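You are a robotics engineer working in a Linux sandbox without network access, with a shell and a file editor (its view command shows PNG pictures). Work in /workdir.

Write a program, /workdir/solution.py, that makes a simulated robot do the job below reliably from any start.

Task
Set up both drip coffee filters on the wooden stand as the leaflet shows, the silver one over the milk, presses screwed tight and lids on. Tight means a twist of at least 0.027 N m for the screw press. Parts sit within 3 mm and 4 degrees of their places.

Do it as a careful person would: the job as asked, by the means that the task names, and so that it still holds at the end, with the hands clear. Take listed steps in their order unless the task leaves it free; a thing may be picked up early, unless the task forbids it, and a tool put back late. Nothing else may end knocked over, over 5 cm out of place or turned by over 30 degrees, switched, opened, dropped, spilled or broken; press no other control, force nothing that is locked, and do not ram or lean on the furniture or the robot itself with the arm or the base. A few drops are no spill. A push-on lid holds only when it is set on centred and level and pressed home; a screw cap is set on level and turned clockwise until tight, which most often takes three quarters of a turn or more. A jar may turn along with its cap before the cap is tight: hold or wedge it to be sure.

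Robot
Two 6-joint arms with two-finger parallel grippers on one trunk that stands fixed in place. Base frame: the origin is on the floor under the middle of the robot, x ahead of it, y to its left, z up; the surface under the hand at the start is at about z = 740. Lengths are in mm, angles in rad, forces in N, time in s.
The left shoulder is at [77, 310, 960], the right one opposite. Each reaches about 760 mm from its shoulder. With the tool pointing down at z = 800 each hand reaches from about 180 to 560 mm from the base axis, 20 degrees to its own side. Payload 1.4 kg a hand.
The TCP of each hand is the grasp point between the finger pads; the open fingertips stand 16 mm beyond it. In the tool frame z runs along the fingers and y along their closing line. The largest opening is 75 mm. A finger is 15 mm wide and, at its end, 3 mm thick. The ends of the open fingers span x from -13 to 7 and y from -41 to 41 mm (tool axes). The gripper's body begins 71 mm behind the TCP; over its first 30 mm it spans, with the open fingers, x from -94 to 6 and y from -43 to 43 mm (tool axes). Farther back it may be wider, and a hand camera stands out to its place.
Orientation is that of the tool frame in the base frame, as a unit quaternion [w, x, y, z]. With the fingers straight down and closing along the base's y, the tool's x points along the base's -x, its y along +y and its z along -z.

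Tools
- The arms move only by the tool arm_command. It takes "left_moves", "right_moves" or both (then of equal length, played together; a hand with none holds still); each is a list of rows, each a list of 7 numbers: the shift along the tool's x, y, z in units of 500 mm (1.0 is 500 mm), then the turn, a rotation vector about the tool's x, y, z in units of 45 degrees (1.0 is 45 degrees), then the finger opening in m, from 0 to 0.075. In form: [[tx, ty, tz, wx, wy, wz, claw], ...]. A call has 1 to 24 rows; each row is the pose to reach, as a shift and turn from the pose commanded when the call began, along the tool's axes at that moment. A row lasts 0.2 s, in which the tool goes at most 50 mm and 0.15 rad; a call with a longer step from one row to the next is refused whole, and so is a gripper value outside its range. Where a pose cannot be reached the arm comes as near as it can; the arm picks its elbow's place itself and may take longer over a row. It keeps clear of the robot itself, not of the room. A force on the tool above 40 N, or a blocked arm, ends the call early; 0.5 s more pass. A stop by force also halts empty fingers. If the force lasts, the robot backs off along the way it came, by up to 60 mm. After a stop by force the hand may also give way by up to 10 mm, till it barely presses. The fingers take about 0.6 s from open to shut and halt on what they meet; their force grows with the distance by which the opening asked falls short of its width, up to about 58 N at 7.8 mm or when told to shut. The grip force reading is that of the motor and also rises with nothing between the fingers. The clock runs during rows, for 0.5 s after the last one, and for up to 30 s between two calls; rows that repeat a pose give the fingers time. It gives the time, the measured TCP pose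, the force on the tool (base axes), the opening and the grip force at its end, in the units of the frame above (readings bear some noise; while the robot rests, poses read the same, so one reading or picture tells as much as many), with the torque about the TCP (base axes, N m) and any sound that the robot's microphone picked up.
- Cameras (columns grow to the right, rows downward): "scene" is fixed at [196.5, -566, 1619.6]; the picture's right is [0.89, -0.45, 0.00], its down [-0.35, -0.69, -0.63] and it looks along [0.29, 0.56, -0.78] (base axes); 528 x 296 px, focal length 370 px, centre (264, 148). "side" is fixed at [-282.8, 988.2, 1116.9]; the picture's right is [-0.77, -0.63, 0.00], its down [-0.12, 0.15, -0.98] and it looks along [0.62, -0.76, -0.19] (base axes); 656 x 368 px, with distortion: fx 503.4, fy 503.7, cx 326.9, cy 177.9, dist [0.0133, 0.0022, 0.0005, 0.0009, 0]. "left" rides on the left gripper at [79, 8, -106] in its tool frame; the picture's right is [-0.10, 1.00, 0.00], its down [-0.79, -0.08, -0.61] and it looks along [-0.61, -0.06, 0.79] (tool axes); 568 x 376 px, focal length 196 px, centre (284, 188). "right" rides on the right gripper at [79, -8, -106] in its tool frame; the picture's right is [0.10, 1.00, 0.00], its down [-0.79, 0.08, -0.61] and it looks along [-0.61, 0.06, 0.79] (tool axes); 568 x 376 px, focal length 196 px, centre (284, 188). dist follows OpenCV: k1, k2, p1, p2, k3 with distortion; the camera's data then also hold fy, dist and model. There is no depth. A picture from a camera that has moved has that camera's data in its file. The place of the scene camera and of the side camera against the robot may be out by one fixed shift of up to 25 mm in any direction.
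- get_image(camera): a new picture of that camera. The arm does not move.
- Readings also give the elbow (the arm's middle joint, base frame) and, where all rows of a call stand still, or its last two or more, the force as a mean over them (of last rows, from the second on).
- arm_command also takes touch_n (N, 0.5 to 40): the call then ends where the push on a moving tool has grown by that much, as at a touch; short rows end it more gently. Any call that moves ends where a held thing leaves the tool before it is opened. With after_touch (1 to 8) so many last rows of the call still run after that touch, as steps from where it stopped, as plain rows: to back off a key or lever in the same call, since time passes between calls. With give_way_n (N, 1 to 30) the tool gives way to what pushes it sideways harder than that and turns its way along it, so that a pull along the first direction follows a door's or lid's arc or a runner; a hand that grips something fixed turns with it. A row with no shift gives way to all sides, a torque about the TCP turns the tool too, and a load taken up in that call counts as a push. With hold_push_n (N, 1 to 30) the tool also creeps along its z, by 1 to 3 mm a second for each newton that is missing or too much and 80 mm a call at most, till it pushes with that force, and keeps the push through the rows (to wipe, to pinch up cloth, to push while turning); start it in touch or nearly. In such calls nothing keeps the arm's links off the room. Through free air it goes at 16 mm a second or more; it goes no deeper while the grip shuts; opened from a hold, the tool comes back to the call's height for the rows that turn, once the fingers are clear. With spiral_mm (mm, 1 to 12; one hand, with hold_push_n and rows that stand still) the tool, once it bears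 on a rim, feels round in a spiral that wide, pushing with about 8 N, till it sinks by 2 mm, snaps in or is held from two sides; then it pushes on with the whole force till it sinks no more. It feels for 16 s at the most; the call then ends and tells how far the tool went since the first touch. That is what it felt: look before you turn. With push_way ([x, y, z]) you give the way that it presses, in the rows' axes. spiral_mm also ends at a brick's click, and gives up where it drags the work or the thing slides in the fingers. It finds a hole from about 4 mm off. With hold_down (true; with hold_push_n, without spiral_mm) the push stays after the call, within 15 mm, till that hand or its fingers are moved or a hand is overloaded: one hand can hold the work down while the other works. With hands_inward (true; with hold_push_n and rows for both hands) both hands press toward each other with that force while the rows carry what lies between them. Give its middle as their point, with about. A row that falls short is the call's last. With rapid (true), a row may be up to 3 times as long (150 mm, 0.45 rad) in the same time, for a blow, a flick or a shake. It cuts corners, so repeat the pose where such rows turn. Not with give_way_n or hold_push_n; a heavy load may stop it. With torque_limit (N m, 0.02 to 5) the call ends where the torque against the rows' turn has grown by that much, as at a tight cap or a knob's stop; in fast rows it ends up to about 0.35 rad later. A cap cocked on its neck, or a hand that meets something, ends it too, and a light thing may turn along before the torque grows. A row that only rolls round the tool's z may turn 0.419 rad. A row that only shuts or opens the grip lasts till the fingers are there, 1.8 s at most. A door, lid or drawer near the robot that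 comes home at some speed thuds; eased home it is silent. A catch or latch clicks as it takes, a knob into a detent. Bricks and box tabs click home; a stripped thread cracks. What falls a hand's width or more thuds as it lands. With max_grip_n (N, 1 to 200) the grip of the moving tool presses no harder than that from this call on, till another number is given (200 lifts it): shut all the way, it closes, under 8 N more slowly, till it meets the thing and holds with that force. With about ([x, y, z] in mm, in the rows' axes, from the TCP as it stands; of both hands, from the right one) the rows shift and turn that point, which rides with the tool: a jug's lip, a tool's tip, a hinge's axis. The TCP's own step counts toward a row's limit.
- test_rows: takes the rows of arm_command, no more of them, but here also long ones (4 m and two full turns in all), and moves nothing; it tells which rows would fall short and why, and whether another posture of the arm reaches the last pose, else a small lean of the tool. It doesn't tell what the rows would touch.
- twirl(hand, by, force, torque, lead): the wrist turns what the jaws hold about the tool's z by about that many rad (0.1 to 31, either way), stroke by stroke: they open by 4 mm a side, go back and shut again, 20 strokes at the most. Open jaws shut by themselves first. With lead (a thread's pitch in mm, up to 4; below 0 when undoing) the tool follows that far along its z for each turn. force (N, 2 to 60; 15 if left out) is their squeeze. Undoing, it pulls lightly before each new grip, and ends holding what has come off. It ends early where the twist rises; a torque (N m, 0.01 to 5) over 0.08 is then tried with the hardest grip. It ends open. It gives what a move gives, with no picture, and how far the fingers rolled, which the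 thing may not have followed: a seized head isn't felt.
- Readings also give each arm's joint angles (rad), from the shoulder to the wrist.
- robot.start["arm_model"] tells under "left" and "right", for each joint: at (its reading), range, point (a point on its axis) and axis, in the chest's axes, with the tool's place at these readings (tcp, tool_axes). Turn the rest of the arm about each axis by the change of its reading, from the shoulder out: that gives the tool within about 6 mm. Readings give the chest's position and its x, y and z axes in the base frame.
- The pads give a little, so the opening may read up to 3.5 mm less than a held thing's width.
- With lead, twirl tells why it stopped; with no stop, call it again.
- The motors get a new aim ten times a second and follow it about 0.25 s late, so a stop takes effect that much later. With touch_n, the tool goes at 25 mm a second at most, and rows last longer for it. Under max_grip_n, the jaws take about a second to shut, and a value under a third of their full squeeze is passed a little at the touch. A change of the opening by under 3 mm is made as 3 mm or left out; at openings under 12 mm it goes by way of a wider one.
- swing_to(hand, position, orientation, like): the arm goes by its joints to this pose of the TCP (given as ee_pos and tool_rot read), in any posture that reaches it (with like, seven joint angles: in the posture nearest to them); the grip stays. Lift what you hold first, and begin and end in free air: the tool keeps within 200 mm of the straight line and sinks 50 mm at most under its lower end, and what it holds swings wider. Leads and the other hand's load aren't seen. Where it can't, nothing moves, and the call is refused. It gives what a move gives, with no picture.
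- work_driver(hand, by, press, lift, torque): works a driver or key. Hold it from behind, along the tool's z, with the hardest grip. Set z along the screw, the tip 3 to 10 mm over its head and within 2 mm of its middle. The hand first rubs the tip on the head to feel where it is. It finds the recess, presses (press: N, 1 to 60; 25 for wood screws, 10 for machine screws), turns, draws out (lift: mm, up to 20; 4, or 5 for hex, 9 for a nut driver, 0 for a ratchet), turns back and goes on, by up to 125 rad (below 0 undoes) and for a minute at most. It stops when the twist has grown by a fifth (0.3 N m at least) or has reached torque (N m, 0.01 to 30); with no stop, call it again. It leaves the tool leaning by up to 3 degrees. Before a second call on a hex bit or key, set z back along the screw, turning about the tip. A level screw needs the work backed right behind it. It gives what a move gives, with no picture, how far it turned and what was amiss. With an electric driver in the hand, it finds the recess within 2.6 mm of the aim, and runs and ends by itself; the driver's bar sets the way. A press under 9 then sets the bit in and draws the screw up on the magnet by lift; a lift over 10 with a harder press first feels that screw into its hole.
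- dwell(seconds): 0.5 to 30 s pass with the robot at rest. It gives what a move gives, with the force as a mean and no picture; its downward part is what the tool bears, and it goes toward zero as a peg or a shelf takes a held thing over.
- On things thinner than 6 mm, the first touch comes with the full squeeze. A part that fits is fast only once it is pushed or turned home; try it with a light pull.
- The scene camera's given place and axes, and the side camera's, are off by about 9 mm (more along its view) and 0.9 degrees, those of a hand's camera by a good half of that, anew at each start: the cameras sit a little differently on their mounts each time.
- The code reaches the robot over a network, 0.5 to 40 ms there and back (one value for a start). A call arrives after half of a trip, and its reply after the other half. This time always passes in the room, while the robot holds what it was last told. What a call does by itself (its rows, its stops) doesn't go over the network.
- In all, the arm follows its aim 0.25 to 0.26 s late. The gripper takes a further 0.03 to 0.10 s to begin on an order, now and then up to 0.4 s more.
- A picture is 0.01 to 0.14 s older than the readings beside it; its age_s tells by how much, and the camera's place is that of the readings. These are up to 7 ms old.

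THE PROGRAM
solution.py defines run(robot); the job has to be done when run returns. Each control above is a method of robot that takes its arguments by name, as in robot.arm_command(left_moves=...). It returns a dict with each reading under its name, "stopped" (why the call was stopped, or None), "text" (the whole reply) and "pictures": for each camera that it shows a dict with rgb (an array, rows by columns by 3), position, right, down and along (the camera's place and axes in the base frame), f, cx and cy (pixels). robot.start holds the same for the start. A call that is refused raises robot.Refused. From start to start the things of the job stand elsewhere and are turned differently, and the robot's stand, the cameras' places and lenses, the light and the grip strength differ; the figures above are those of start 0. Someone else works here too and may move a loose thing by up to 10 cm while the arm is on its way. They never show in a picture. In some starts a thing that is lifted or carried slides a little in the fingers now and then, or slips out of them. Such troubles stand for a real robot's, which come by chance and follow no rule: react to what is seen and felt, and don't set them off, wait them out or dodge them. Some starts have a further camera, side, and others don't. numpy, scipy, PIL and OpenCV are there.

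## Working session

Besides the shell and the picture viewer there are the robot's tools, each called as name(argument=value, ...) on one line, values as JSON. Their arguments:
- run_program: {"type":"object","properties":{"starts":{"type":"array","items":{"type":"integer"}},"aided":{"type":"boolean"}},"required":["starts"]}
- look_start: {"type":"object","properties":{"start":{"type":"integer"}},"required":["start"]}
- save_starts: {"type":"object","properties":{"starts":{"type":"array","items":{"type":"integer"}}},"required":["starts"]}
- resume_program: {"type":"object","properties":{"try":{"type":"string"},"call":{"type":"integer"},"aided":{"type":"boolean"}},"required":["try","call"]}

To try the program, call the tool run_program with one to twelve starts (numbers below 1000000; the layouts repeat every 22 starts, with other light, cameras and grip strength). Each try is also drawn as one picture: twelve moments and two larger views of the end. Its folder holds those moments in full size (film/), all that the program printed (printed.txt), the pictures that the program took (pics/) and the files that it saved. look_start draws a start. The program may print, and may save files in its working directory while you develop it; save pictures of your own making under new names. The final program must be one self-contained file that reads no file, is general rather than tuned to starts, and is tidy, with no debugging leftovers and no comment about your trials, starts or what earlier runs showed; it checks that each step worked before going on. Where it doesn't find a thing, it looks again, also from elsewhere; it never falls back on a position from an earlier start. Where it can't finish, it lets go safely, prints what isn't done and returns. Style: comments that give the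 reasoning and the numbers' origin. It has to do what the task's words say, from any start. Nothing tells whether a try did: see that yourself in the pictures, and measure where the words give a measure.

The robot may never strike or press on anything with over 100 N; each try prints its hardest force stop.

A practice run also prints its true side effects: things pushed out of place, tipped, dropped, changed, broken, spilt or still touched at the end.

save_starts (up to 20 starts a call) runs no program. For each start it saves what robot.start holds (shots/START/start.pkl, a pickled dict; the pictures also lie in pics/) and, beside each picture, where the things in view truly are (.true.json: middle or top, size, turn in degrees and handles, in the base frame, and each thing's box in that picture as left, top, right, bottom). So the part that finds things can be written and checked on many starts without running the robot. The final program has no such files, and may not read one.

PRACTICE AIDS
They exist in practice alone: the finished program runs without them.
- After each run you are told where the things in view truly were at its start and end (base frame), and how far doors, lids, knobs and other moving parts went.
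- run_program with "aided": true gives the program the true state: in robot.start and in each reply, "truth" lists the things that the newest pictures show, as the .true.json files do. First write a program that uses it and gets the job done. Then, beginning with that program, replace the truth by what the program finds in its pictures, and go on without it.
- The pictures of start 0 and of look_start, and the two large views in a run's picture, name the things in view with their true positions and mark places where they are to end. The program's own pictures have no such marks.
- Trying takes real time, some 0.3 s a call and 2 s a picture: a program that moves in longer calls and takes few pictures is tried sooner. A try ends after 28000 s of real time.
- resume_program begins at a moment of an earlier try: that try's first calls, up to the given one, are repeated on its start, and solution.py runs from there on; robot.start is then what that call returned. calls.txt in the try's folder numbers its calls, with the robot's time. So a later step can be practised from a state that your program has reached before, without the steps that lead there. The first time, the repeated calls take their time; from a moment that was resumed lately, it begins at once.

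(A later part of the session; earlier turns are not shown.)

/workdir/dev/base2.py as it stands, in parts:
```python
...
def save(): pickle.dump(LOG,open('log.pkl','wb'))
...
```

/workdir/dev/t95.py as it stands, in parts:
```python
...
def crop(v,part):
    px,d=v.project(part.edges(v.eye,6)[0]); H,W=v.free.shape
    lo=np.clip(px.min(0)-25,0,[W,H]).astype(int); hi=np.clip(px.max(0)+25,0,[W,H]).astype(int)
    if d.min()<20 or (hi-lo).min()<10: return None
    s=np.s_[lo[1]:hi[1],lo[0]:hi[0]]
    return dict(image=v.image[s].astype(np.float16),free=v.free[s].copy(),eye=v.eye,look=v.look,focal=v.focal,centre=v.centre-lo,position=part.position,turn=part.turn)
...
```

run_program(starts=[90,91,92,93,94,95,96,97,98,99])

```text
start 90: the program ran to its end; ended at 1669 s after 1084 calls; force stops 0; side effects: none; picture: runs/042_start90/film.png
truly, at the start (base frame, mm): wooden coffee stand middle [549.0, -19.0, 750.0], turned -176.0 degrees; glass of condensed milk middle [647.0, 200.0, 789.0], turned -143.0 degrees; silver filter saucer middle [532.0, -172.0, 754.0], turned -101.0 degrees; silver filter chamber middle [642.0, 442.0, 771.0], turned 109.0 degrees; silver filter lid middle [520.0, 438.0, 759.0], turned 155.0 degrees; empty coffee tumbler middle [628.0, -211.0, 789.0], turned 164.0 degrees; red filter saucer middle [461.0, 299.0, 756.0], turned 58.0 degrees; red filter chamber middle [638.0, -407.0, 774.0], turned -180.0 degrees; red filter lid middle [501.0, -363.0, 760.0], turned 164.0 degrees; screw press middle [488.0, 199.0, 764.0], turned -9.0 degrees; screw press middle [572.0, -312.0, 764.0], turned -90.0 degrees; blue washing trug middle [585.0, -567.0, 782.0], turned 180.0 degrees; yellow t-shirt middle [594.0, -570.0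, 777.0], its own corners (two of the hem, then the upper outer ends) [[590.0, -491.0, 746.0], [598.0, -563.0, 746.0], [496.0, -619.0, 746.0], [671.0, -516.0, 746.0]], the middle of its top edge [571.0, -654.0, 750.0], 21% lying open; coffee glass board middle [579.0, 299.0, 744.0], turned -91.0 degrees; drip filter board middle [572.0, -312.0, 744.0], turned -90.0 degrees
truly, at the end (base frame, mm): wooden coffee stand middle [549.0, -19.0, 750.0], turned -176.0 degrees; glass of condensed milk middle [608.0, -14.0, 792.0], turned -163.0 degrees; silver filter saucer middle [609.0, -15.0, 835.0], turned -98.0 degrees; silver filter chamber middle [608.0, -15.0, 861.0], turned 64.0 degrees; silver filter lid middle [608.0, -14.0, 894.0], turned 98.0 degrees; empty coffee tumbler middle [488.0, -23.0, 792.0], turned -171.0 degrees; red filter saucer middle [488.0, -21.0, 835.0], turned 21.0 degrees; red filter chamber middle [488.0, -21.0, 861.0], turned -107.0 degrees; red filter lid middle [489.0, -22.0, 894.0], turned -153.0 degrees; screw press middle [608.0, -15.0, 868.0], turned -23.0 degrees; screw press middle [488.0, -21.0, 868.0], turned -72.0 degrees; blue washing trug middle [585.0, -567.0, 782.0], turned 180.0 degrees; yellow t-shirt middle [594.0, -570.0, 777.0], its own corners (two of the hem, then the upper outer ends) [[590.0, -491.0, 746.0], [598.0, -563.0, 746.0], [496.0, -619.0, 746.0], [671.0, -516.0, 746.0]], the middle of its top edge [571.0, -654.0, 750.0], 21% lying open; drip filter board middle [572.0, -312.0, 744.0], turned -90.0 degrees; coffee glass board middle [579.0, 299.0, 744.0], turned -91.0 degrees
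Setback: the right arm was stopped: it fell short.
Setback: the right arm was stopped: it fell short.
Both filters are set up.

start 91: the program ran to its end; ended at 1199 s after 756 calls; force stops 0; side effects: none; picture: runs/042_start91/film.png
truly, at the start (base frame, mm): wooden coffee stand middle [489.0, 55.0, 750.0], turned -167.0 degrees; glass of condensed milk middle [665.0, 300.0, 789.0], turned -163.0 degrees; silver filter saucer middle [522.0, -145.0, 756.0], turned -18.0 degrees; silver filter chamber middle [599.0, 476.0, 772.0], turned -127.0 degrees; silver filter lid middle [448.0, 462.0, 759.0], turned 69.0 degrees; empty coffee tumbler middle [710.0, -179.0, 787.0], turned -104.0 degrees; red filter saucer middle [453.0, 335.0, 756.0], turned 148.0 degrees; red filter chamber middle [666.0, -342.0, 774.0], turned 90.0 degrees; red filter lid middle [560.0, -257.0, 760.0], turned -118.0 degrees; screw press middle [655.0, 385.0, 764.0], turned -78.0 degrees; screw press middle [647.0, -261.0, 764.0], turned -100.0 degrees; blue washing trug middle [585.0, -517.0, 782.0], turned 180.0 degrees; yellow t-shirt middle [594.0, -520.0, 777.0], its own corners (two of the hem, then the upper outer ends) [[590.0, -441.0, 746.0], [598.0, -513.0, 746.0], [496.0, -569.0, 746.0], [671.0, -466.0, 746.0]], the middle of its top edge [571.0, -604.0, 750.0], 21% lying open; coffee glass board middle [561.0, 337.0, 744.0], turned -93.0 degrees; drip filter board middle [572.0, -262.0, 744.0], turned -90.0 degrees
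truly, at the end (base frame, mm): wooden coffee stand middle [489.0, 55.0, 750.0], turned -167.0 degrees; glass of condensed milk middle [549.0, 68.0, 792.0], turned 169.0 degrees; silver filter saucer middle [547.0, 69.0, 835.0], turned -4.0 degrees; silver filter chamber middle [547.0, 68.0, 861.0], turned 176.0 degrees; silver filter lid middle [547.0, 69.0, 894.0], turned 23.0 degrees; empty coffee tumbler middle [432.0, 40.0, 792.0], turned -75.0 degrees; red filter saucer middle [430.0, 40.0, 835.0], turned 105.0 degrees; red filter chamber middle [430.0, 40.0, 861.0], turned 143.0 degrees; red filter lid middle [431.0, 40.0, 894.0], turned -80.0 degrees; screw press middle [547.0, 68.0, 868.0], turned -127.0 degrees; screw press middle [430.0, 40.0, 868.0], turned -76.0 degrees; blue washing trug middle [585.0, -517.0, 782.0], turned 180.0 degrees; yellow t-shirt middle [594.0, -520.0, 777.0], its own corners (two of the hem, then the upper outer ends) [[590.0, -441.0, 746.0], [598.0, -513.0, 746.0], [496.0, -569.0, 746.0], [671.0, -466.0, 746.0]], the middle of its top edge [571.0, -604.0, 750.0], 21% lying open; coffee glass board middle [561.0, 337.0, 744.0], turned -93.0 degrees; drip filter board middle [572.0, -262.0, 744.0], turned -90.0 degrees
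Both filters are set up.

start 92: the program ran to its end; ended at 1462 s after 870 calls; force stops 0; side effects: none; picture: runs/042_start92/film.png
truly, at the start (base frame, mm): wooden coffee stand middle [558.0, -4.0, 750.0], turned 56.0 degrees; glass of condensed milk middle [576.0, 218.0, 789.0], turned 36.0 degrees; silver filter saucer middle [497.0, -247.0, 756.0], turned -90.0 degrees; silver filter chamber middle [647.0, 398.0, 774.0], turned -90.0 degrees; silver filter lid middle [454.0, 416.0, 760.0], turned -38.0 degrees; empty coffee tumbler middle [714.0, -213.0, 786.0], turned 147.0 degrees; red filter saucer middle [440.0, 213.0, 756.0], turned -112.0 degrees; red filter chamber middle [707.0, -378.0, 772.0], turned -117.0 degrees; red filter lid middle [453.0, -356.0, 760.0], turned 67.0 degrees; screw press middle [442.0, 298.0, 764.0], turned 97.0 degrees; screw press middle [561.0, -397.0, 764.0], turned 91.0 degrees; blue washing trug middle [585.0, -567.0, 782.0], turned 180.0 degrees; yellow t-shirt middle [594.0, -570.0, 777.0], its own corners (two of the hem, then the upper outer ends) [[590.0, -491.0, 746.0], [598.0, -563.0, 746.0], [496.0, -619.0, 746.0], [671.0, -516.0, 746.0]], the middle of its top edge [571.0, -654.0, 750.0], 21% lying open; coffee glass board middle [558.0, 303.0, 744.0], turned -94.0 degrees; drip filter board middle [572.0, -312.0, 744.0], turned -90.0 degrees
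truly, at the end (base frame, mm): wooden coffee stand middle [558.0, -4.0, 750.0], turned 56.0 degrees; glass of condensed milk middle [591.0, 47.0, 792.0], turned 16.0 degrees; silver filter saucer middle [592.0, 47.0, 835.0], turned -75.0 degrees; silver filter chamber middle [592.0, 47.0, 861.0], turned -138.0 degrees; silver filter lid middle [592.0, 48.0, 894.0], turned -80.0 degrees; empty coffee tumbler middle [524.0, -52.0, 792.0], turned 168.0 degrees; red filter saucer middle [523.0, -54.0, 835.0], turned -145.0 degrees; red filter chamber middle [524.0, -54.0, 861.0], turned -95.0 degrees; red filter lid middle [524.0, -53.0, 894.0], turned 104.0 degrees; screw press middle [592.0, 47.0, 868.0], turned 63.0 degrees; screw press middle [524.0, -54.0, 868.0], turned 119.0 degrees; blue washing trug middle [585.0, -567.0, 782.0], turned 180.0 degrees; yellow t-shirt middle [594.0, -570.0, 777.0], its own corners (two of the hem, then the upper outer ends) [[590.0, -491.0, 746.0], [598.0, -563.0, 746.0], [496.0, -619.0, 746.0], [671.0, -516.0, 746.0]], the middle of its top edge [571.0, -654.0, 750.0], 21% lying open; coffee glass board middle [558.0, 303.0, 744.0], turned -94.0 degrees; drip filter board middle [572.0, -312.0, 744.0], turned -90.0 degrees
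Setback: the red filter's press isn't where it was.
Both filters are set up.

start 93: the program ran to its end; ended at 1205 s after 746 calls; force stops 0; side effects: none; picture: runs/042_start93/film.png
truly, at the start (base frame, mm): wooden coffee stand middle [462.0, -34.0, 750.0], turned 81.0 degrees; glass of condensed milk middle [575.0, 159.0, 789.0], turned -89.0 degrees; silver filter saucer middle [507.0, -247.0, 756.0], turned -112.0 degrees; silver filter chamber middle [458.0, 359.0, 774.0], turned -105.0 degrees; silver filter lid middle [548.0, 389.0, 760.0], turned -18.0 degrees; empty coffee tumbler middle [685.0, -258.0, 789.0], turned 84.0 degrees; red filter saucer middle [445.0, 237.0, 756.0], turned -163.0 degrees; red filter chamber middle [571.0, -364.0, 774.0], turned -164.0 degrees; red filter lid middle [487.0, -412.0, 760.0], turned -92.0 degrees; screw press middle [636.0, 225.0, 764.0], turned 166.0 degrees; screw press middle [676.0, -355.0, 764.0], turned -96.0 degrees; coffee glass board middle [541.0, 270.0, 744.0], turned -97.0 degrees; yellow t-shirt middle [594.0, -620.0, 777.0], its own corners (two of the hem, then the upper outer ends) [[590.0, -541.0, 746.0], [598.0, -613.0, 746.0], [496.0, -669.0, 746.0], [671.0, -566.0, 746.0]], the middle of its top edge [571.0, -704.0, 750.0], 21% lying open; blue washing trug middle [585.0, -617.0, 782.0], turned 180.0 degrees; drip filter board middle [565.0, -345.0, 744.0], turned -92.0 degrees
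truly, at the end (base frame, mm): wooden coffee stand middle [462.0, -34.0, 750.0], turned 81.0 degrees; glass of condensed milk middle [471.0, 25.0, 792.0], turned -110.0 degrees; silver filter saucer middle [471.0, 26.0, 835.0], turned -89.0 degrees; silver filter chamber middle [470.0, 26.0, 861.0], turned -155.0 degrees; silver filter lid middle [470.0, 26.0, 894.0], turned -62.0 degrees; empty coffee tumbler middle [453.0, -93.0, 792.0], turned 105.0 degrees; red filter saucer middle [452.0, -93.0, 835.0], turned 164.0 degrees; red filter chamber middle [452.0, -93.0, 861.0], turned -146.0 degrees; red filter lid middle [451.0, -93.0, 894.0], turned -51.0 degrees; screw press middle [470.0, 26.0, 868.0], turned 130.0 degrees; screw press middle [452.0, -93.0, 868.0], turned -78.0 degrees; drip filter board middle [565.0, -345.0, 744.0], turned -92.0 degrees; coffee glass board middle [541.0, 270.0, 744.0], turned -97.0 degrees; blue washing trug middle [585.0, -617.0, 782.0], turned 180.0 degrees; yellow t-shirt middle [594.0, -620.0, 777.0], its own corners (two of the hem, then the upper outer ends) [[590.0, -541.0, 746.0], [598.0, -613.0, 746.0], [496.0, -669.0, 746.0], [671.0, -566.0, 746.0]], the middle of its top edge [571.0, -704.0, 750.0], 21% lying open
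Both filters are set up.

start 94: the program ran to its end; ended at 1187 s after 708 calls; force stops 0; side effects: none; picture: runs/042_start94/film.png
truly, at the start (base frame, mm): wooden coffee stand middle [508.0, 31.0, 750.0], turned 89.0 degrees; glass of condensed milk middle [672.0, 309.0, 789.0], turned 43.0 degrees; silver filter saucer middle [472.0, -151.0, 756.0], turned -169.0 degrees; silver filter chamber middle [479.0, 389.0, 774.0], turned 93.0 degrees; silver filter lid middle [494.0, 473.0, 760.0], turned 69.0 degrees; empty coffee tumbler middle [581.0, -220.0, 789.0], turned -118.0 degrees; red filter saucer middle [479.0, 291.0, 756.0], turned 6.0 degrees; red filter chamber middle [665.0, -294.0, 774.0], turned -19.0 degrees; red filter lid middle [442.0, -293.0, 760.0], turned 3.0 degrees; screw press middle [574.0, 400.0, 764.0], turned 97.0 degrees; screw press middle [543.0, -345.0, 764.0], turned 140.0 degrees; blue washing trug middle [585.0, -517.0, 782.0], turned 180.0 degrees; yellow t-shirt middle [594.0, -520.0, 777.0], its own corners (two of the hem, then the upper outer ends) [[590.0, -441.0, 746.0], [598.0, -513.0, 746.0], [496.0, -569.0, 746.0], [671.0, -466.0, 746.0]], the middle of its top edge [571.0, -604.0, 750.0], 21% lying open; coffee glass board middle [572.0, 350.0, 744.0], turned -90.0 degrees; drip filter board middle [557.0, -257.0, 744.0], turned -91.0 degrees
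truly, at the end (base frame, mm): wooden coffee stand middle [508.0, 31.0, 750.0], turned 89.0 degrees; glass of condensed milk middle [510.0, 91.0, 792.0], turned 16.0 degrees; silver filter saucer middle [510.0, 89.0, 835.0], turned -142.0 degrees; silver filter chamber middle [509.0, 90.0, 861.0], turned 44.0 degrees; silver filter lid middle [509.0, 90.0, 894.0], turned 21.0 degrees; empty coffee tumbler middle [507.0, -30.0, 792.0], turned -96.0 degrees; red filter saucer middle [505.0, -29.0, 835.0], turned -28.0 degrees; red filter chamber middle [506.0, -29.0, 861.0], turned 4.0 degrees; red filter lid middle [506.0, -29.0, 894.0], turned 33.0 degrees; screw press middle [509.0, 90.0, 868.0], turned 52.0 degrees; screw press middle [506.0, -29.0, 868.0], turned 171.0 degrees; blue washing trug middle [585.0, -517.0, 782.0], turned 180.0 degrees; yellow t-shirt middle [594.0, -520.0, 777.0], its own corners (two of the hem, then the upper outer ends) [[590.0, -441.0, 746.0], [598.0, -513.0, 746.0], [496.0, -569.0, 746.0], [671.0, -466.0, 746.0]], the middle of its top edge [571.0, -604.0, 750.0], 21% lying open; coffee glass board middle [572.0, 350.0, 744.0], turned -90.0 degrees; drip filter board middle [557.0, -257.0, 744.0], turned -91.0 degrees
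Both filters are set up.

start 95: the program ran to its end; ended at 1292 s after 744 calls; force stops 0; side effects: none; picture: runs/042_start95/film.png
truly, at the start (base frame, mm): wooden coffee stand middle [462.0, 29.0, 750.0], turned 15.0 degrees; glass of condensed milk middle [653.0, 175.0, 789.0], turned -87.0 degrees; silver filter saucer middle [509.0, -185.0, 756.0], turned 128.0 degrees; silver filter chamber middle [554.0, 179.0, 774.0], turned -179.0 degrees; silver filter lid middle [530.0, 346.0, 760.0], turned 24.0 degrees; empty coffee tumbler middle [622.0, -223.0, 789.0], turned -173.0 degrees; red filter saucer middle [457.0, 221.0, 756.0], turned 67.0 degrees; red filter chamber middle [653.0, -335.0, 774.0], turned -60.0 degrees; red filter lid middle [513.0, -401.0, 760.0], turned 84.0 degrees; screw press middle [440.0, 410.0, 763.0], turned 47.0 degrees; screw press middle [504.0, -310.0, 764.0], turned -48.0 degrees; coffee glass board middle [560.0, 272.0, 744.0], turned -90.0 degrees; blue washing trug middle [585.0, -567.0, 782.0], turned 180.0 degrees; yellow t-shirt middle [594.0, -570.0, 777.0], its own corners (two of the hem, then the upper outer ends) [[590.0, -491.0, 746.0], [598.0, -563.0, 746.0], [496.0, -619.0, 746.0], [671.0, -516.0, 746.0]], the middle of its top edge [571.0, -654.0, 750.0], 21% lying open; drip filter board middle [572.0, -312.0, 744.0], turned -90.0 degrees
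truly, at the end (base frame, mm): wooden coffee stand middle [462.0, 29.0, 750.0], turned 15.0 degrees; glass of condensed milk middle [519.0, 46.0, 792.0], turned -107.0 degrees; silver filter saucer middle [519.0, 44.0, 835.0], turned 154.0 degrees; silver filter chamber middle [518.0, 44.0, 861.0], turned 159.0 degrees; silver filter lid middle [518.0, 44.0, 894.0], turned -12.0 degrees; empty coffee tumbler middle [405.0, 13.0, 792.0], turned -140.0 degrees; red filter saucer middle [404.0, 13.0, 835.0], turned 40.0 degrees; red filter chamber middle [403.0, 12.0, 861.0], turned -25.0 degrees; red filter lid middle [403.0, 13.0, 894.0], turned -172.0 degrees; screw press middle [518.0, 44.0, 868.0], turned -3.0 degrees; screw press middle [403.0, 12.0, 868.0], turned -12.0 degrees; blue washing trug middle [585.0, -567.0, 782.0], turned 180.0 degrees; yellow t-shirt middle [594.0, -570.0, 777.0], its own corners (two of the hem, then the upper outer ends) [[590.0, -491.0, 746.0], [598.0, -563.0, 746.0], [496.0, -619.0, 746.0], [671.0, -516.0, 746.0]], the middle of its top edge [571.0, -654.0, 750.0], 21% lying open; drip filter board middle [572.0, -312.0, 744.0], turned -90.0 degrees; coffee glass board middle [560.0, 272.0, 744.0], turned -90.0 degrees
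Setback: the red filter's press isn't where it was.
Both filters are set up.

start 96: the program ran to its end; ended at 1223 s after 757 calls; force stops 0; side effects: none; picture: runs/042_start96/film.png
truly, at the start (base frame, mm): wooden coffee stand middle [462.0, 62.0, 750.0], turned -89.0 degrees; glass of condensed milk middle [615.0, 256.0, 789.0], turned -66.0 degrees; silver filter saucer middle [449.0, -180.0, 756.0], turned 25.0 degrees; silver filter chamber middle [598.0, 429.0, 774.0], turned 24.0 degrees; silver filter lid middle [492.0, 489.0, 758.0], turned -92.0 degrees; empty coffee tumbler middle [690.0, -227.0, 789.0], turned -45.0 degrees; red filter saucer middle [461.0, 301.0, 756.0], turned -78.0 degrees; red filter chamber middle [638.0, -310.0, 774.0], turned 81.0 degrees; red filter lid middle [553.0, -189.0, 760.0], turned 113.0 degrees; screw press middle [690.0, 427.0, 764.0], turned 84.0 degrees; screw press middle [530.0, -323.0, 764.0], turned 57.0 degrees; coffee glass board middle [572.0, 350.0, 744.0], turned -90.0 degrees; yellow t-shirt middle [594.0, -520.0, 777.0], its own corners (two of the hem, then the upper outer ends) [[590.0, -441.0, 746.0], [598.0, -513.0, 746.0], [496.0, -569.0, 746.0], [671.0, -466.0, 746.0]], the middle of its top edge [571.0, -604.0, 750.0], 21% lying open; blue washing trug middle [585.0, -517.0, 782.0], turned 180.0 degrees; drip filter board middle [572.0, -262.0, 744.0], turned -90.0 degrees
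truly, at the end (base frame, mm): wooden coffee stand middle [462.0, 61.0, 750.0], turned -89.0 degrees; glass of condensed milk middle [462.0, 120.0, 792.0], turned -86.0 degrees; silver filter saucer middle [461.0, 121.0, 835.0], turned 50.0 degrees; silver filter chamber middle [461.0, 121.0, 861.0], turned -28.0 degrees; silver filter lid middle [461.0, 122.0, 894.0], turned -139.0 degrees; empty coffee tumbler middle [464.0, 1.0, 792.0], turned -17.0 degrees; red filter saucer middle [463.0, 2.0, 835.0], turned -117.0 degrees; red filter chamber middle [462.0, 2.0, 861.0], turned 109.0 degrees; red filter lid middle [462.0, 2.0, 894.0], turned 144.0 degrees; screw press middle [461.0, 121.0, 868.0], turned 35.0 degrees; screw press middle [462.0, 2.0, 868.0], turned 87.0 degrees; blue washing trug middle [585.0, -517.0, 782.0], turned 180.0 degrees; yellow t-shirt middle [594.0, -520.0, 777.0], its own corners (two of the hem, then the upper outer ends) [[590.0, -441.0, 746.0], [598.0, -513.0, 746.0], [496.0, -569.0, 746.0], [671.0, -466.0, 746.0]], the middle of its top edge [571.0, -604.0, 750.0], 21% lying open; coffee glass board middle [572.0, 350.0, 744.0], turned -90.0 degrees; drip filter board middle [572.0, -262.0, 744.0], turned -90.0 degrees
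Setback: the red filter's lid isn't where it was.
Both filters are set up.

start 97: the program ran to its end; ended at 1168 s after 738 calls; force stops 0; side effects: none; picture: runs/042_start97/film.png
truly, at the start (base frame, mm): wooden coffee stand middle [488.0, 7.0, 750.0], turned 168.0 degrees; glass of condensed milk middle [651.0, 180.0, 789.0], turned 138.0 degrees; silver filter saucer middle [468.0, -173.0, 756.0], turned 50.0 degrees; silver filter chamber middle [665.0, 295.0, 774.0], turned 165.0 degrees; silver filter lid middle [500.0, 358.0, 760.0], turned -57.0 degrees; empty coffee tumbler middle [558.0, -366.0, 789.0], turned -112.0 degrees; red filter saucer middle [478.0, 224.0, 756.0], turned -48.0 degrees; red filter chamber middle [676.0, -361.0, 774.0], turned 132.0 degrees; red filter lid middle [452.0, -327.0, 760.0], turned 87.0 degrees; screw press middle [615.0, 389.0, 764.0], turned -154.0 degrees; screw press middle [582.0, -281.0, 764.0], turned 180.0 degrees; blue washing trug middle [585.0, -567.0, 782.0], turned 180.0 degrees; yellow t-shirt middle [594.0, -570.0, 777.0], its own corners (two of the hem, then the upper outer ends) [[590.0, -491.0, 746.0], [598.0, -563.0, 746.0], [496.0, -619.0, 746.0], [671.0, -516.0, 746.0]], the middle of its top edge [571.0, -654.0, 750.0], 21% lying open; coffee glass board middle [569.0, 277.0, 744.0], turned -87.0 degrees; drip filter board middle [560.0, -282.0, 744.0], turned -89.0 degrees
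truly, at the end (base frame, mm): wooden coffee stand middle [488.0, 7.0, 750.0], turned 168.0 degrees; glass of condensed milk middle [430.0, 18.0, 792.0], turned 111.0 degrees; silver filter saucer middle [429.0, 18.0, 835.0], turned 73.0 degrees; silver filter chamber middle [429.0, 19.0, 861.0], turned 118.0 degrees; silver filter lid middle [429.0, 20.0, 894.0], turned -103.0 degrees; empty coffee tumbler middle [546.0, -6.0, 792.0], turned -73.0 degrees; red filter saucer middle [546.0, -5.0, 835.0], turned -74.0 degrees; red filter chamber middle [545.0, -6.0, 861.0], turned 167.0 degrees; red filter lid middle [546.0, -5.0, 894.0], turned 123.0 degrees; screw press middle [429.0, 19.0, 868.0], turned 150.0 degrees; screw press middle [545.0, -6.0, 868.0], turned -154.0 degrees; blue washing trug middle [585.0, -567.0, 782.0], turned 180.0 degrees; yellow t-shirt middle [594.0, -570.0, 777.0], its own corners (two of the hem, then the upper outer ends) [[590.0, -491.0, 746.0], [598.0, -563.0, 746.0], [496.0, -619.0, 746.0], [671.0, -516.0, 746.0]], the middle of its top edge [571.0, -654.0, 750.0], 21% lying open; drip filter board middle [560.0, -282.0, 744.0], turned -89.0 degrees; coffee glass board middle [569.0, 277.0, 744.0], turned -87.0 degrees
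Both filters are set up.

start 98: the program ran to its end; ended at 1269 s after 801 calls; force stops 0; side effects: none; picture: runs/042_start98/film.png
truly, at the start (base frame, mm): wooden coffee stand middle [509.0, -72.0, 750.0], turned -149.0 degrees; glass of condensed milk middle [678.0, 179.0, 789.0], turned -28.0 degrees; silver filter saucer middle [451.0, -299.0, 756.0], turned -176.0 degrees; silver filter chamber middle [567.0, 138.0, 774.0], turned 151.0 degrees; silver filter lid middle [463.0, 288.0, 760.0], turned -106.0 degrees; empty coffee tumbler middle [623.0, -324.0, 789.0], turned 130.0 degrees; red filter saucer middle [515.0, 388.0, 754.0], turned 9.0 degrees; red filter chamber middle [603.0, -435.0, 774.0], turned -91.0 degrees; red filter lid middle [473.0, -391.0, 760.0], turned -79.0 degrees; screw press middle [471.0, 183.0, 764.0], turned -66.0 degrees; screw press middle [574.0, -235.0, 764.0], turned -88.0 degrees; drip filter board middle [572.0, -362.0, 744.0], turned -90.0 degrees; coffee glass board middle [572.0, 250.0, 744.0], turned -90.0 degrees; blue washing trug middle [585.0, -617.0, 782.0], turned 180.0 degrees; yellow t-shirt middle [594.0, -620.0, 777.0], its own corners (two of the hem, then the upper outer ends) [[590.0, -541.0, 746.0], [598.0, -613.0, 746.0], [496.0, -669.0, 746.0], [671.0, -566.0, 746.0]], the middle of its top edge [571.0, -704.0, 750.0], 21% lying open
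truly, at the end (base frame, mm): wooden coffee stand middle [509.0, -72.0, 750.0], turned -149.0 degrees; glass of condensed milk middle [561.0, -43.0, 792.0], turned -52.0 degrees; silver filter saucer middle [560.0, -41.0, 835.0], turned -143.0 degrees; silver filter chamber middle [560.0, -40.0, 861.0], turned 126.0 degrees; silver filter lid middle [559.0, -40.0, 894.0], turned -139.0 degrees; empty coffee tumbler middle [457.0, -103.0, 792.0], turned 158.0 degrees; red filter saucer middle [456.0, -104.0, 835.0], turned -65.0 degrees; red filter chamber middle [457.0, -103.0, 861.0], turned -79.0 degrees; red filter lid middle [457.0, -103.0, 894.0], turned -39.0 degrees; screw press middle [560.0, -40.0, 868.0], turned -93.0 degrees; screw press middle [457.0, -103.0, 868.0], turned -99.0 degrees; drip filter board middle [572.0, -362.0, 744.0], turned -90.0 degrees; blue washing trug middle [585.0, -617.0, 782.0], turned 180.0 degrees; yellow t-shirt middle [594.0, -620.0, 777.0], its own corners (two of the hem, then the upper outer ends) [[590.0, -541.0, 746.0], [598.0, -613.0, 746.0], [496.0, -669.0, 746.0], [671.0, -566.0, 746.0]], the middle of its top edge [571.0, -704.0, 750.0], 21% lying open; coffee glass board middle [572.0, 250.0, 744.0], turned -90.0 degrees
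Both filters are set up.

start 99: the program ran to its end; ended at 1374 s after 831 calls; force stops 0; side effects: none; picture: runs/042_start99/film.png
truly, at the start (base frame, mm): wooden coffee stand middle [495.0, -15.0, 750.0], turned -158.0 degrees; glass of condensed milk middle [585.0, 174.0, 789.0], turned 22.0 degrees; silver filter saucer middle [525.0, -184.0, 756.0], turned 17.0 degrees; silver filter chamber middle [549.0, 387.0, 774.0], turned 14.0 degrees; silver filter lid middle [651.0, 429.0, 760.0], turned 117.0 degrees; empty coffee tumbler middle [711.0, -191.0, 787.0], turned 50.0 degrees; red filter saucer middle [462.0, 184.0, 756.0], turned -135.0 degrees; red filter chamber middle [695.0, -399.0, 774.0], turned -17.0 degrees; red filter lid middle [491.0, -331.0, 760.0], turned 175.0 degrees; screw press middle [476.0, 419.0, 764.0], turned 85.0 degrees; screw press middle [564.0, -278.0, 764.0], turned -63.0 degrees; coffee glass board middle [556.0, 298.0, 744.0], turned -87.0 degrees; blue washing trug middle [585.0, -567.0, 782.0], turned 180.0 degrees; yellow t-shirt middle [594.0, -570.0, 777.0], its own corners (two of the hem, then the upper outer ends) [[590.0, -491.0, 746.0], [598.0, -563.0, 746.0], [496.0, -619.0, 746.0], [671.0, -516.0, 746.0]], the middle of its top edge [571.0, -654.0, 750.0], 21% lying open; drip filter board middle [572.0, -312.0, 744.0], turned -90.0 degrees
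truly, at the end (base frame, mm): wooden coffee stand middle [495.0, -15.0, 750.0], turned -158.0 degrees; glass of condensed milk middle [552.0, 7.0, 792.0], turned 3.0 degrees; silver filter saucer middle [551.0, 8.0, 835.0], turned 41.0 degrees; silver filter chamber middle [550.0, 8.0, 861.0], turned -40.0 degrees; silver filter lid middle [550.0, 8.0, 894.0], turned 73.0 degrees; empty coffee tumbler middle [441.0, -39.0, 792.0], turned 78.0 degrees; red filter saucer middle [439.0, -38.0, 835.0], turned -174.0 degrees; red filter chamber middle [439.0, -38.0, 861.0], turned 25.0 degrees; red filter lid middle [438.0, -38.0, 894.0], turned -146.0 degrees; screw press middle [550.0, 8.0, 868.0], turned 26.0 degrees; screw press middle [439.0, -38.0, 868.0], turned -52.0 degrees; blue washing trug middle [585.0, -567.0, 782.0], turned 180.0 degrees; coffee glass board middle [556.0, 298.0, 744.0], turned -87.0 degrees; yellow t-shirt middle [594.0, -570.0, 777.0], its own corners (two of the hem, then the upper outer ends) [[590.0, -491.0, 746.0], [598.0, -563.0, 746.0], [496.0, -619.0, 746.0], [671.0, -516.0, 746.0]], the middle of its top edge [571.0, -654.0, 750.0], 21% lying open; drip filter board middle [572.0, -312.0, 744.0], turned -90.0 degrees
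Both filters are set up.
```

```bash
cd /workdir; cmp solution.py solution_042.py && echo same; ls runs | grep '^042'; ls runs/042_start90; grep -n -i "fell short" runs/042_start90/printed.txt runs/042_start90/calls.txt | head
```

```text
same
042_start90
042_start91
042_start92
042_start93
042_start94
042_start95
042_start96
042_start97
042_start98
042_start99
calls.txt
film
film.png
pics
printed.txt
solution.py
runs/042_start90/printed.txt:1:Setback: the right arm was stopped: it fell short.
runs/042_start90/printed.txt:2:Setback: the right arm was stopped: it fell short.
```

View /workdir/runs/042_start90/film.png

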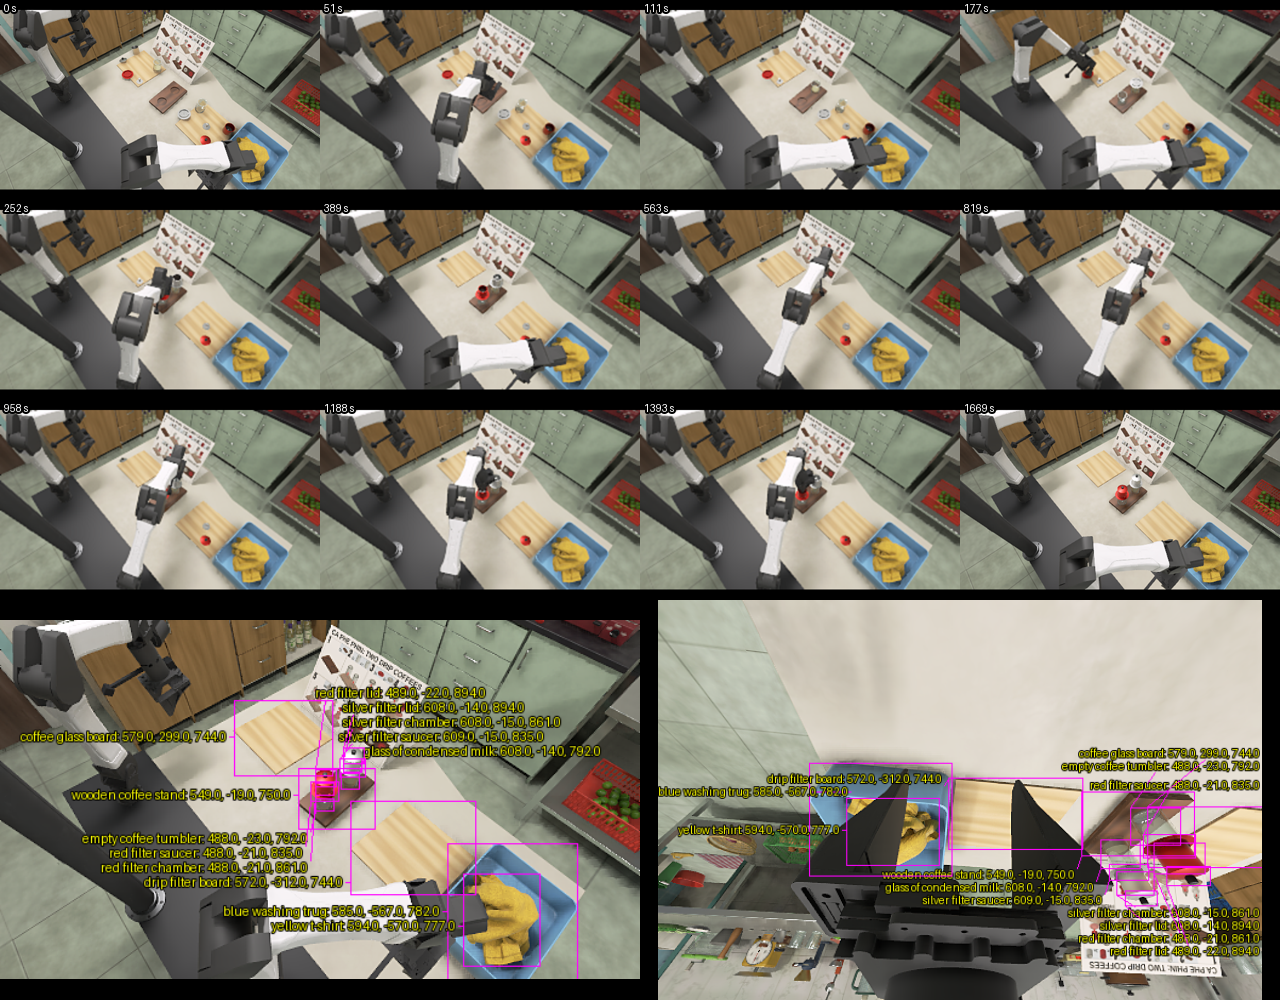

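```bash
cd /workdir; for s in 90 91 92 93 94 95 96 97 98 99; do echo "== $s"; cat runs/042_start$s/printed.txt; tail -n 1 runs/042_start$s/calls.txt | cut -c1-200; done; echo; head -n 5 runs/042_start90/calls.txt | cut -c1-250; grep -n -i -E "short|stopp" runs/042_start90/calls.txt | cut -c1-250 | head -40; grep -n "fell short" solution.py
```

```text
== 90
Setback: the right arm was stopped: it fell short.
Setback: the right arm was stopped: it fell short.
Both filters are set up.
1084 1668.8 s arm_command
== 91
Both filters are set up.
756 1199.4 s arm_command
== 92
Setback: the red filter's press isn't where it was.
Both filters are set up.
870 1462.3 s arm_command
== 93
Both filters are set up.
746 1205.3 s arm_command
== 94
Both filters are set up.
708 1187.4 s arm_command
== 95
Setback: the red filter's press isn't where it was.
Both filters are set up.
744 1292.3 s arm_command
== 96
Setback: the red filter's lid isn't where it was.
Both filters are set up.
757 1222.7 s arm_command
== 97
Both filters are set up.
738 1167.8 s arm_command
== 98
Both filters are set up.
801 1269.3 s arm_command
== 99
Both filters are set up.
831 1373.7 s arm_command

1 0.8 s swing_to
2 3.1 s arm_command
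3 3.1 s get_image
4 5.6 s arm_command
5 5.6 s get_image
897:                raise Stopped(f"the {self.name} arm was stopped: {self.reading['stopped'] or 'it fell short'}")
```

View /workdir/runs/042_start92/film.png

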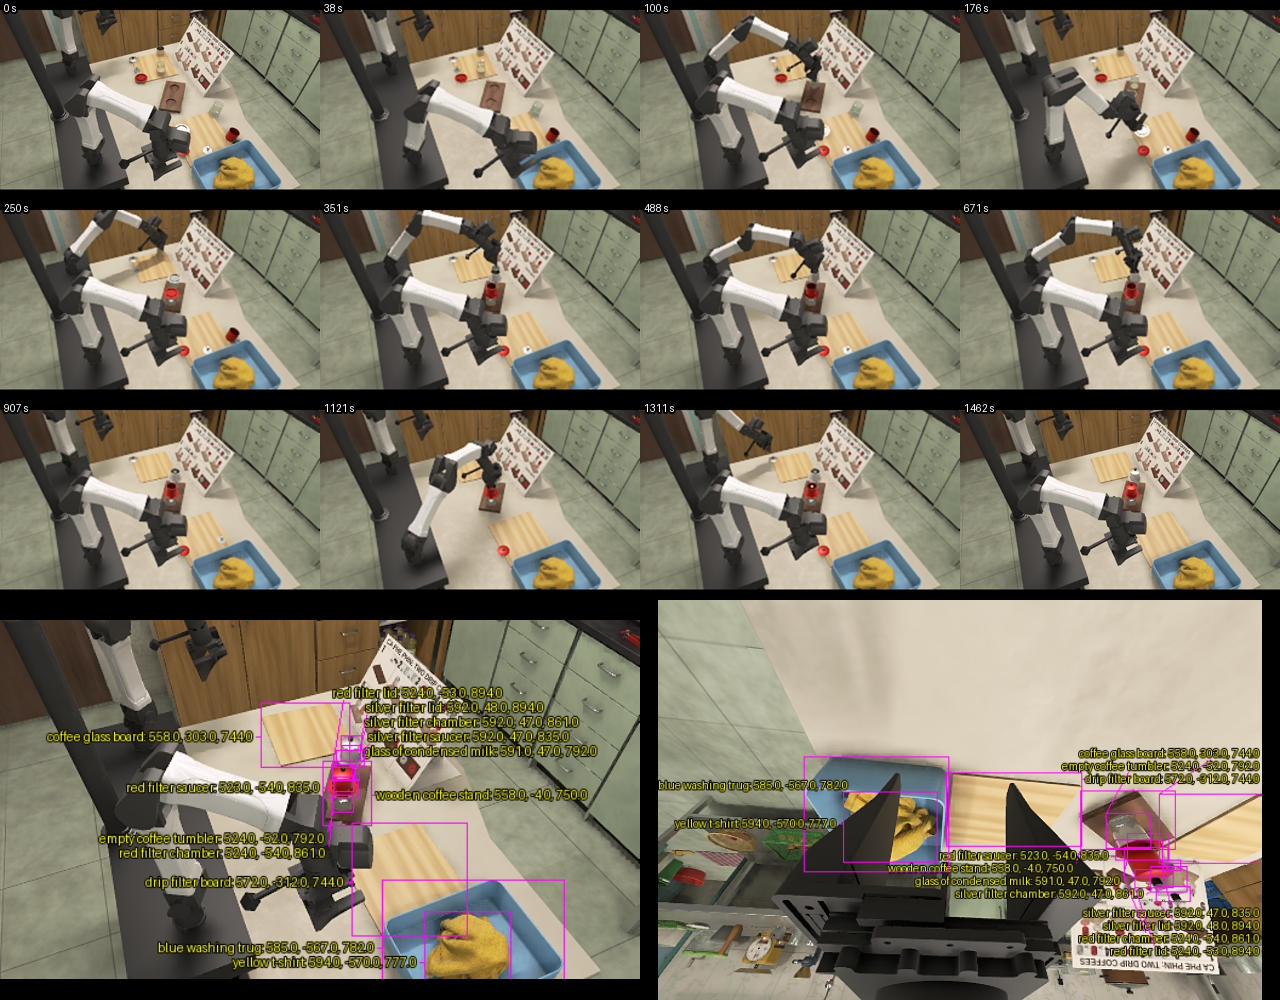

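View /workdir/runs/042_start95/film.png

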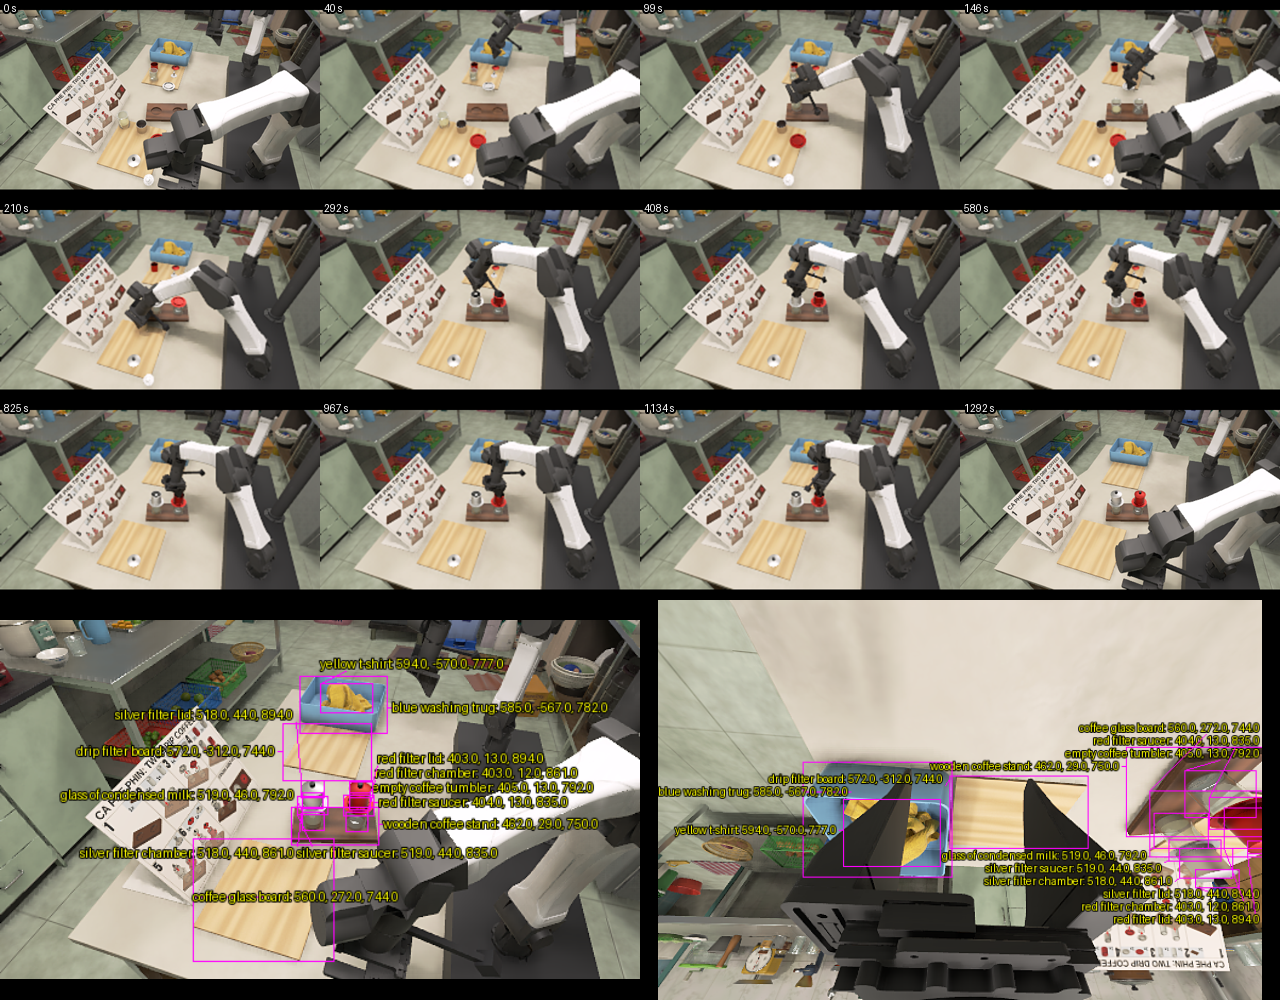

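View /workdir/runs/042_start96/film.png

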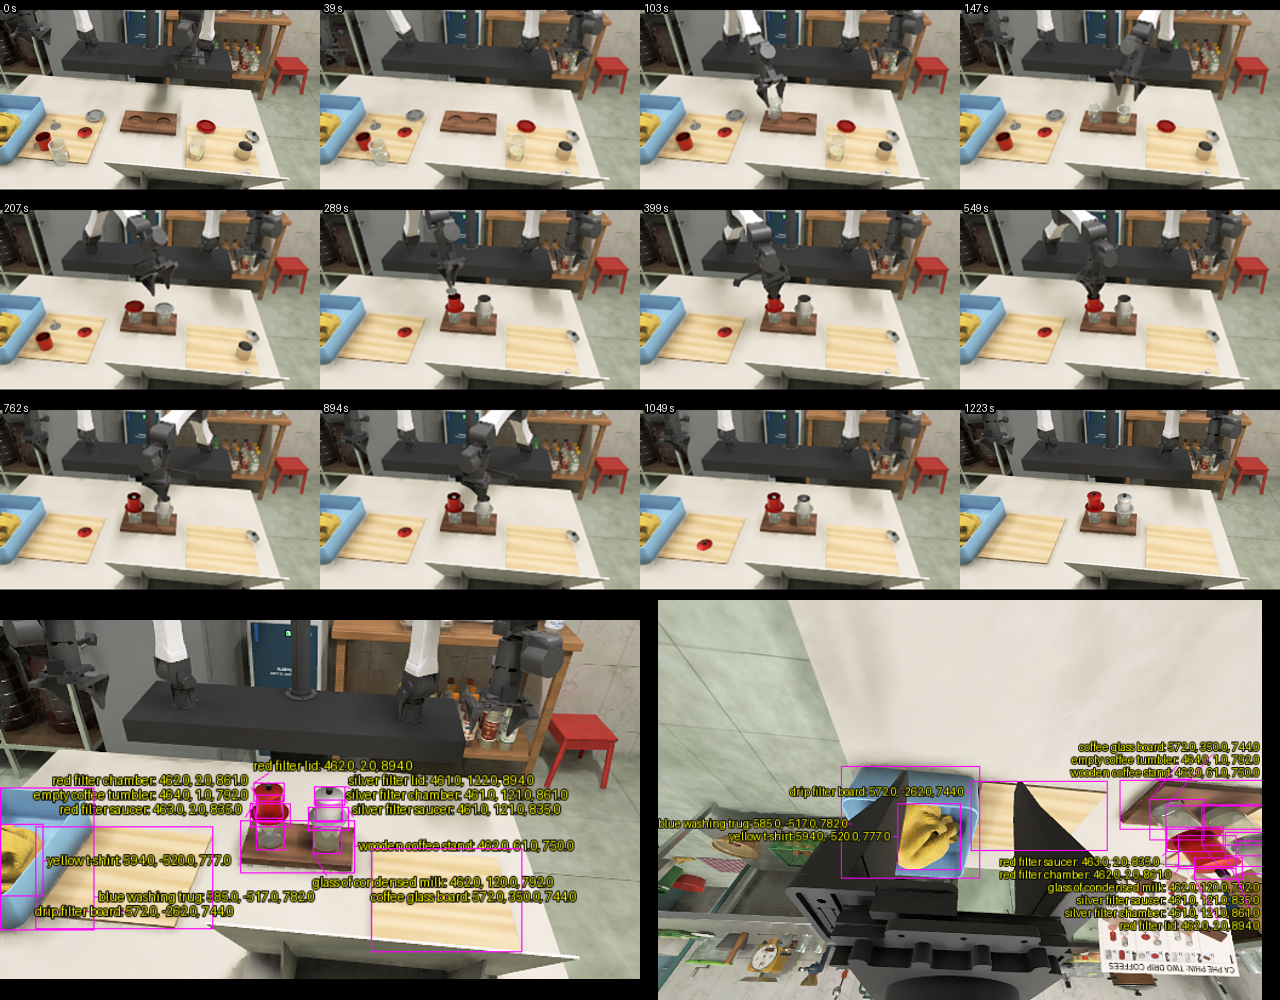

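```bash
cd /workdir; python3 - <<'E'
from PIL import Image
S=[91,93,94,97,98,99]
out=Image.new('RGB',(1280,1140))
for i,s in enumerate(S):
    im=Image.open(f'runs/042_start{s}/film.png').convert('RGB')
    out.paste(im.crop((0,610,640,990)),((i%2)*640,(i//2)*380))
out.save('ends_042.png')
E
python3 -m py_compile solution.py && echo compiles; grep -n -E "^(import|from) " solution.py; grep -n -i -E "open\(|truth|pickle|imwrite|\.save\(|trial|earlier run|start [0-9]|debug|TODO" solution.py; sed -n 880,900p solution.py
```

```text
compiles
22:import contextlib
23:import copy
24:import itertools
25:from dataclasses import dataclass, replace
27:import cv2
28:import numpy as np
        if gap(self.forward(q), pose) > 50:
            raise Trouble(f"the {self.name} arm can't reach {pose[0].round()}")
        return q - self.trim

    def send(self, commands, turned_at=None, **limits):
        """Run these joint commands as rows. turned_at is where each joint last changed its way, for its play."""
        links = self.q if turned_at is None else turned_at
        for some in (commands[first:first + 24] for first in range(0, len(commands), 24)):
            origin, axes = self.chain.forward(self.command)[:2]
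            rows = [[*((position - origin) @ axes / 500).tolist(), *(rotvec(axes.T @ tool) / (np.pi / 4)).tolist(),
                     self.opening / 1000] for position, tool, *_ in map(self.chain.forward, some)]
            self.reading = self.robot.arm_command(**{self.name + "_moves": rows}, **limits)
            self.command = some[-1]
            self.play = np.clip(links - self.motors, -PLAY, PLAY)
            # The motors trail their command by 0.1 rad at the most, unless the robot has cut a row short.
            if self.reading["stopped"] or abs(self.command - self.motors).max() > 0.14:
                self.command, self.lift = self.motors, 0.0
                raise Stopped(f"the {self.name} arm was stopped: {self.reading['stopped'] or 'it fell short'}")

    def start_afresh(self):
        """Rows count from the robot's last command, which a stop leaves unknown. A swing on the spot sets it anew."""
```

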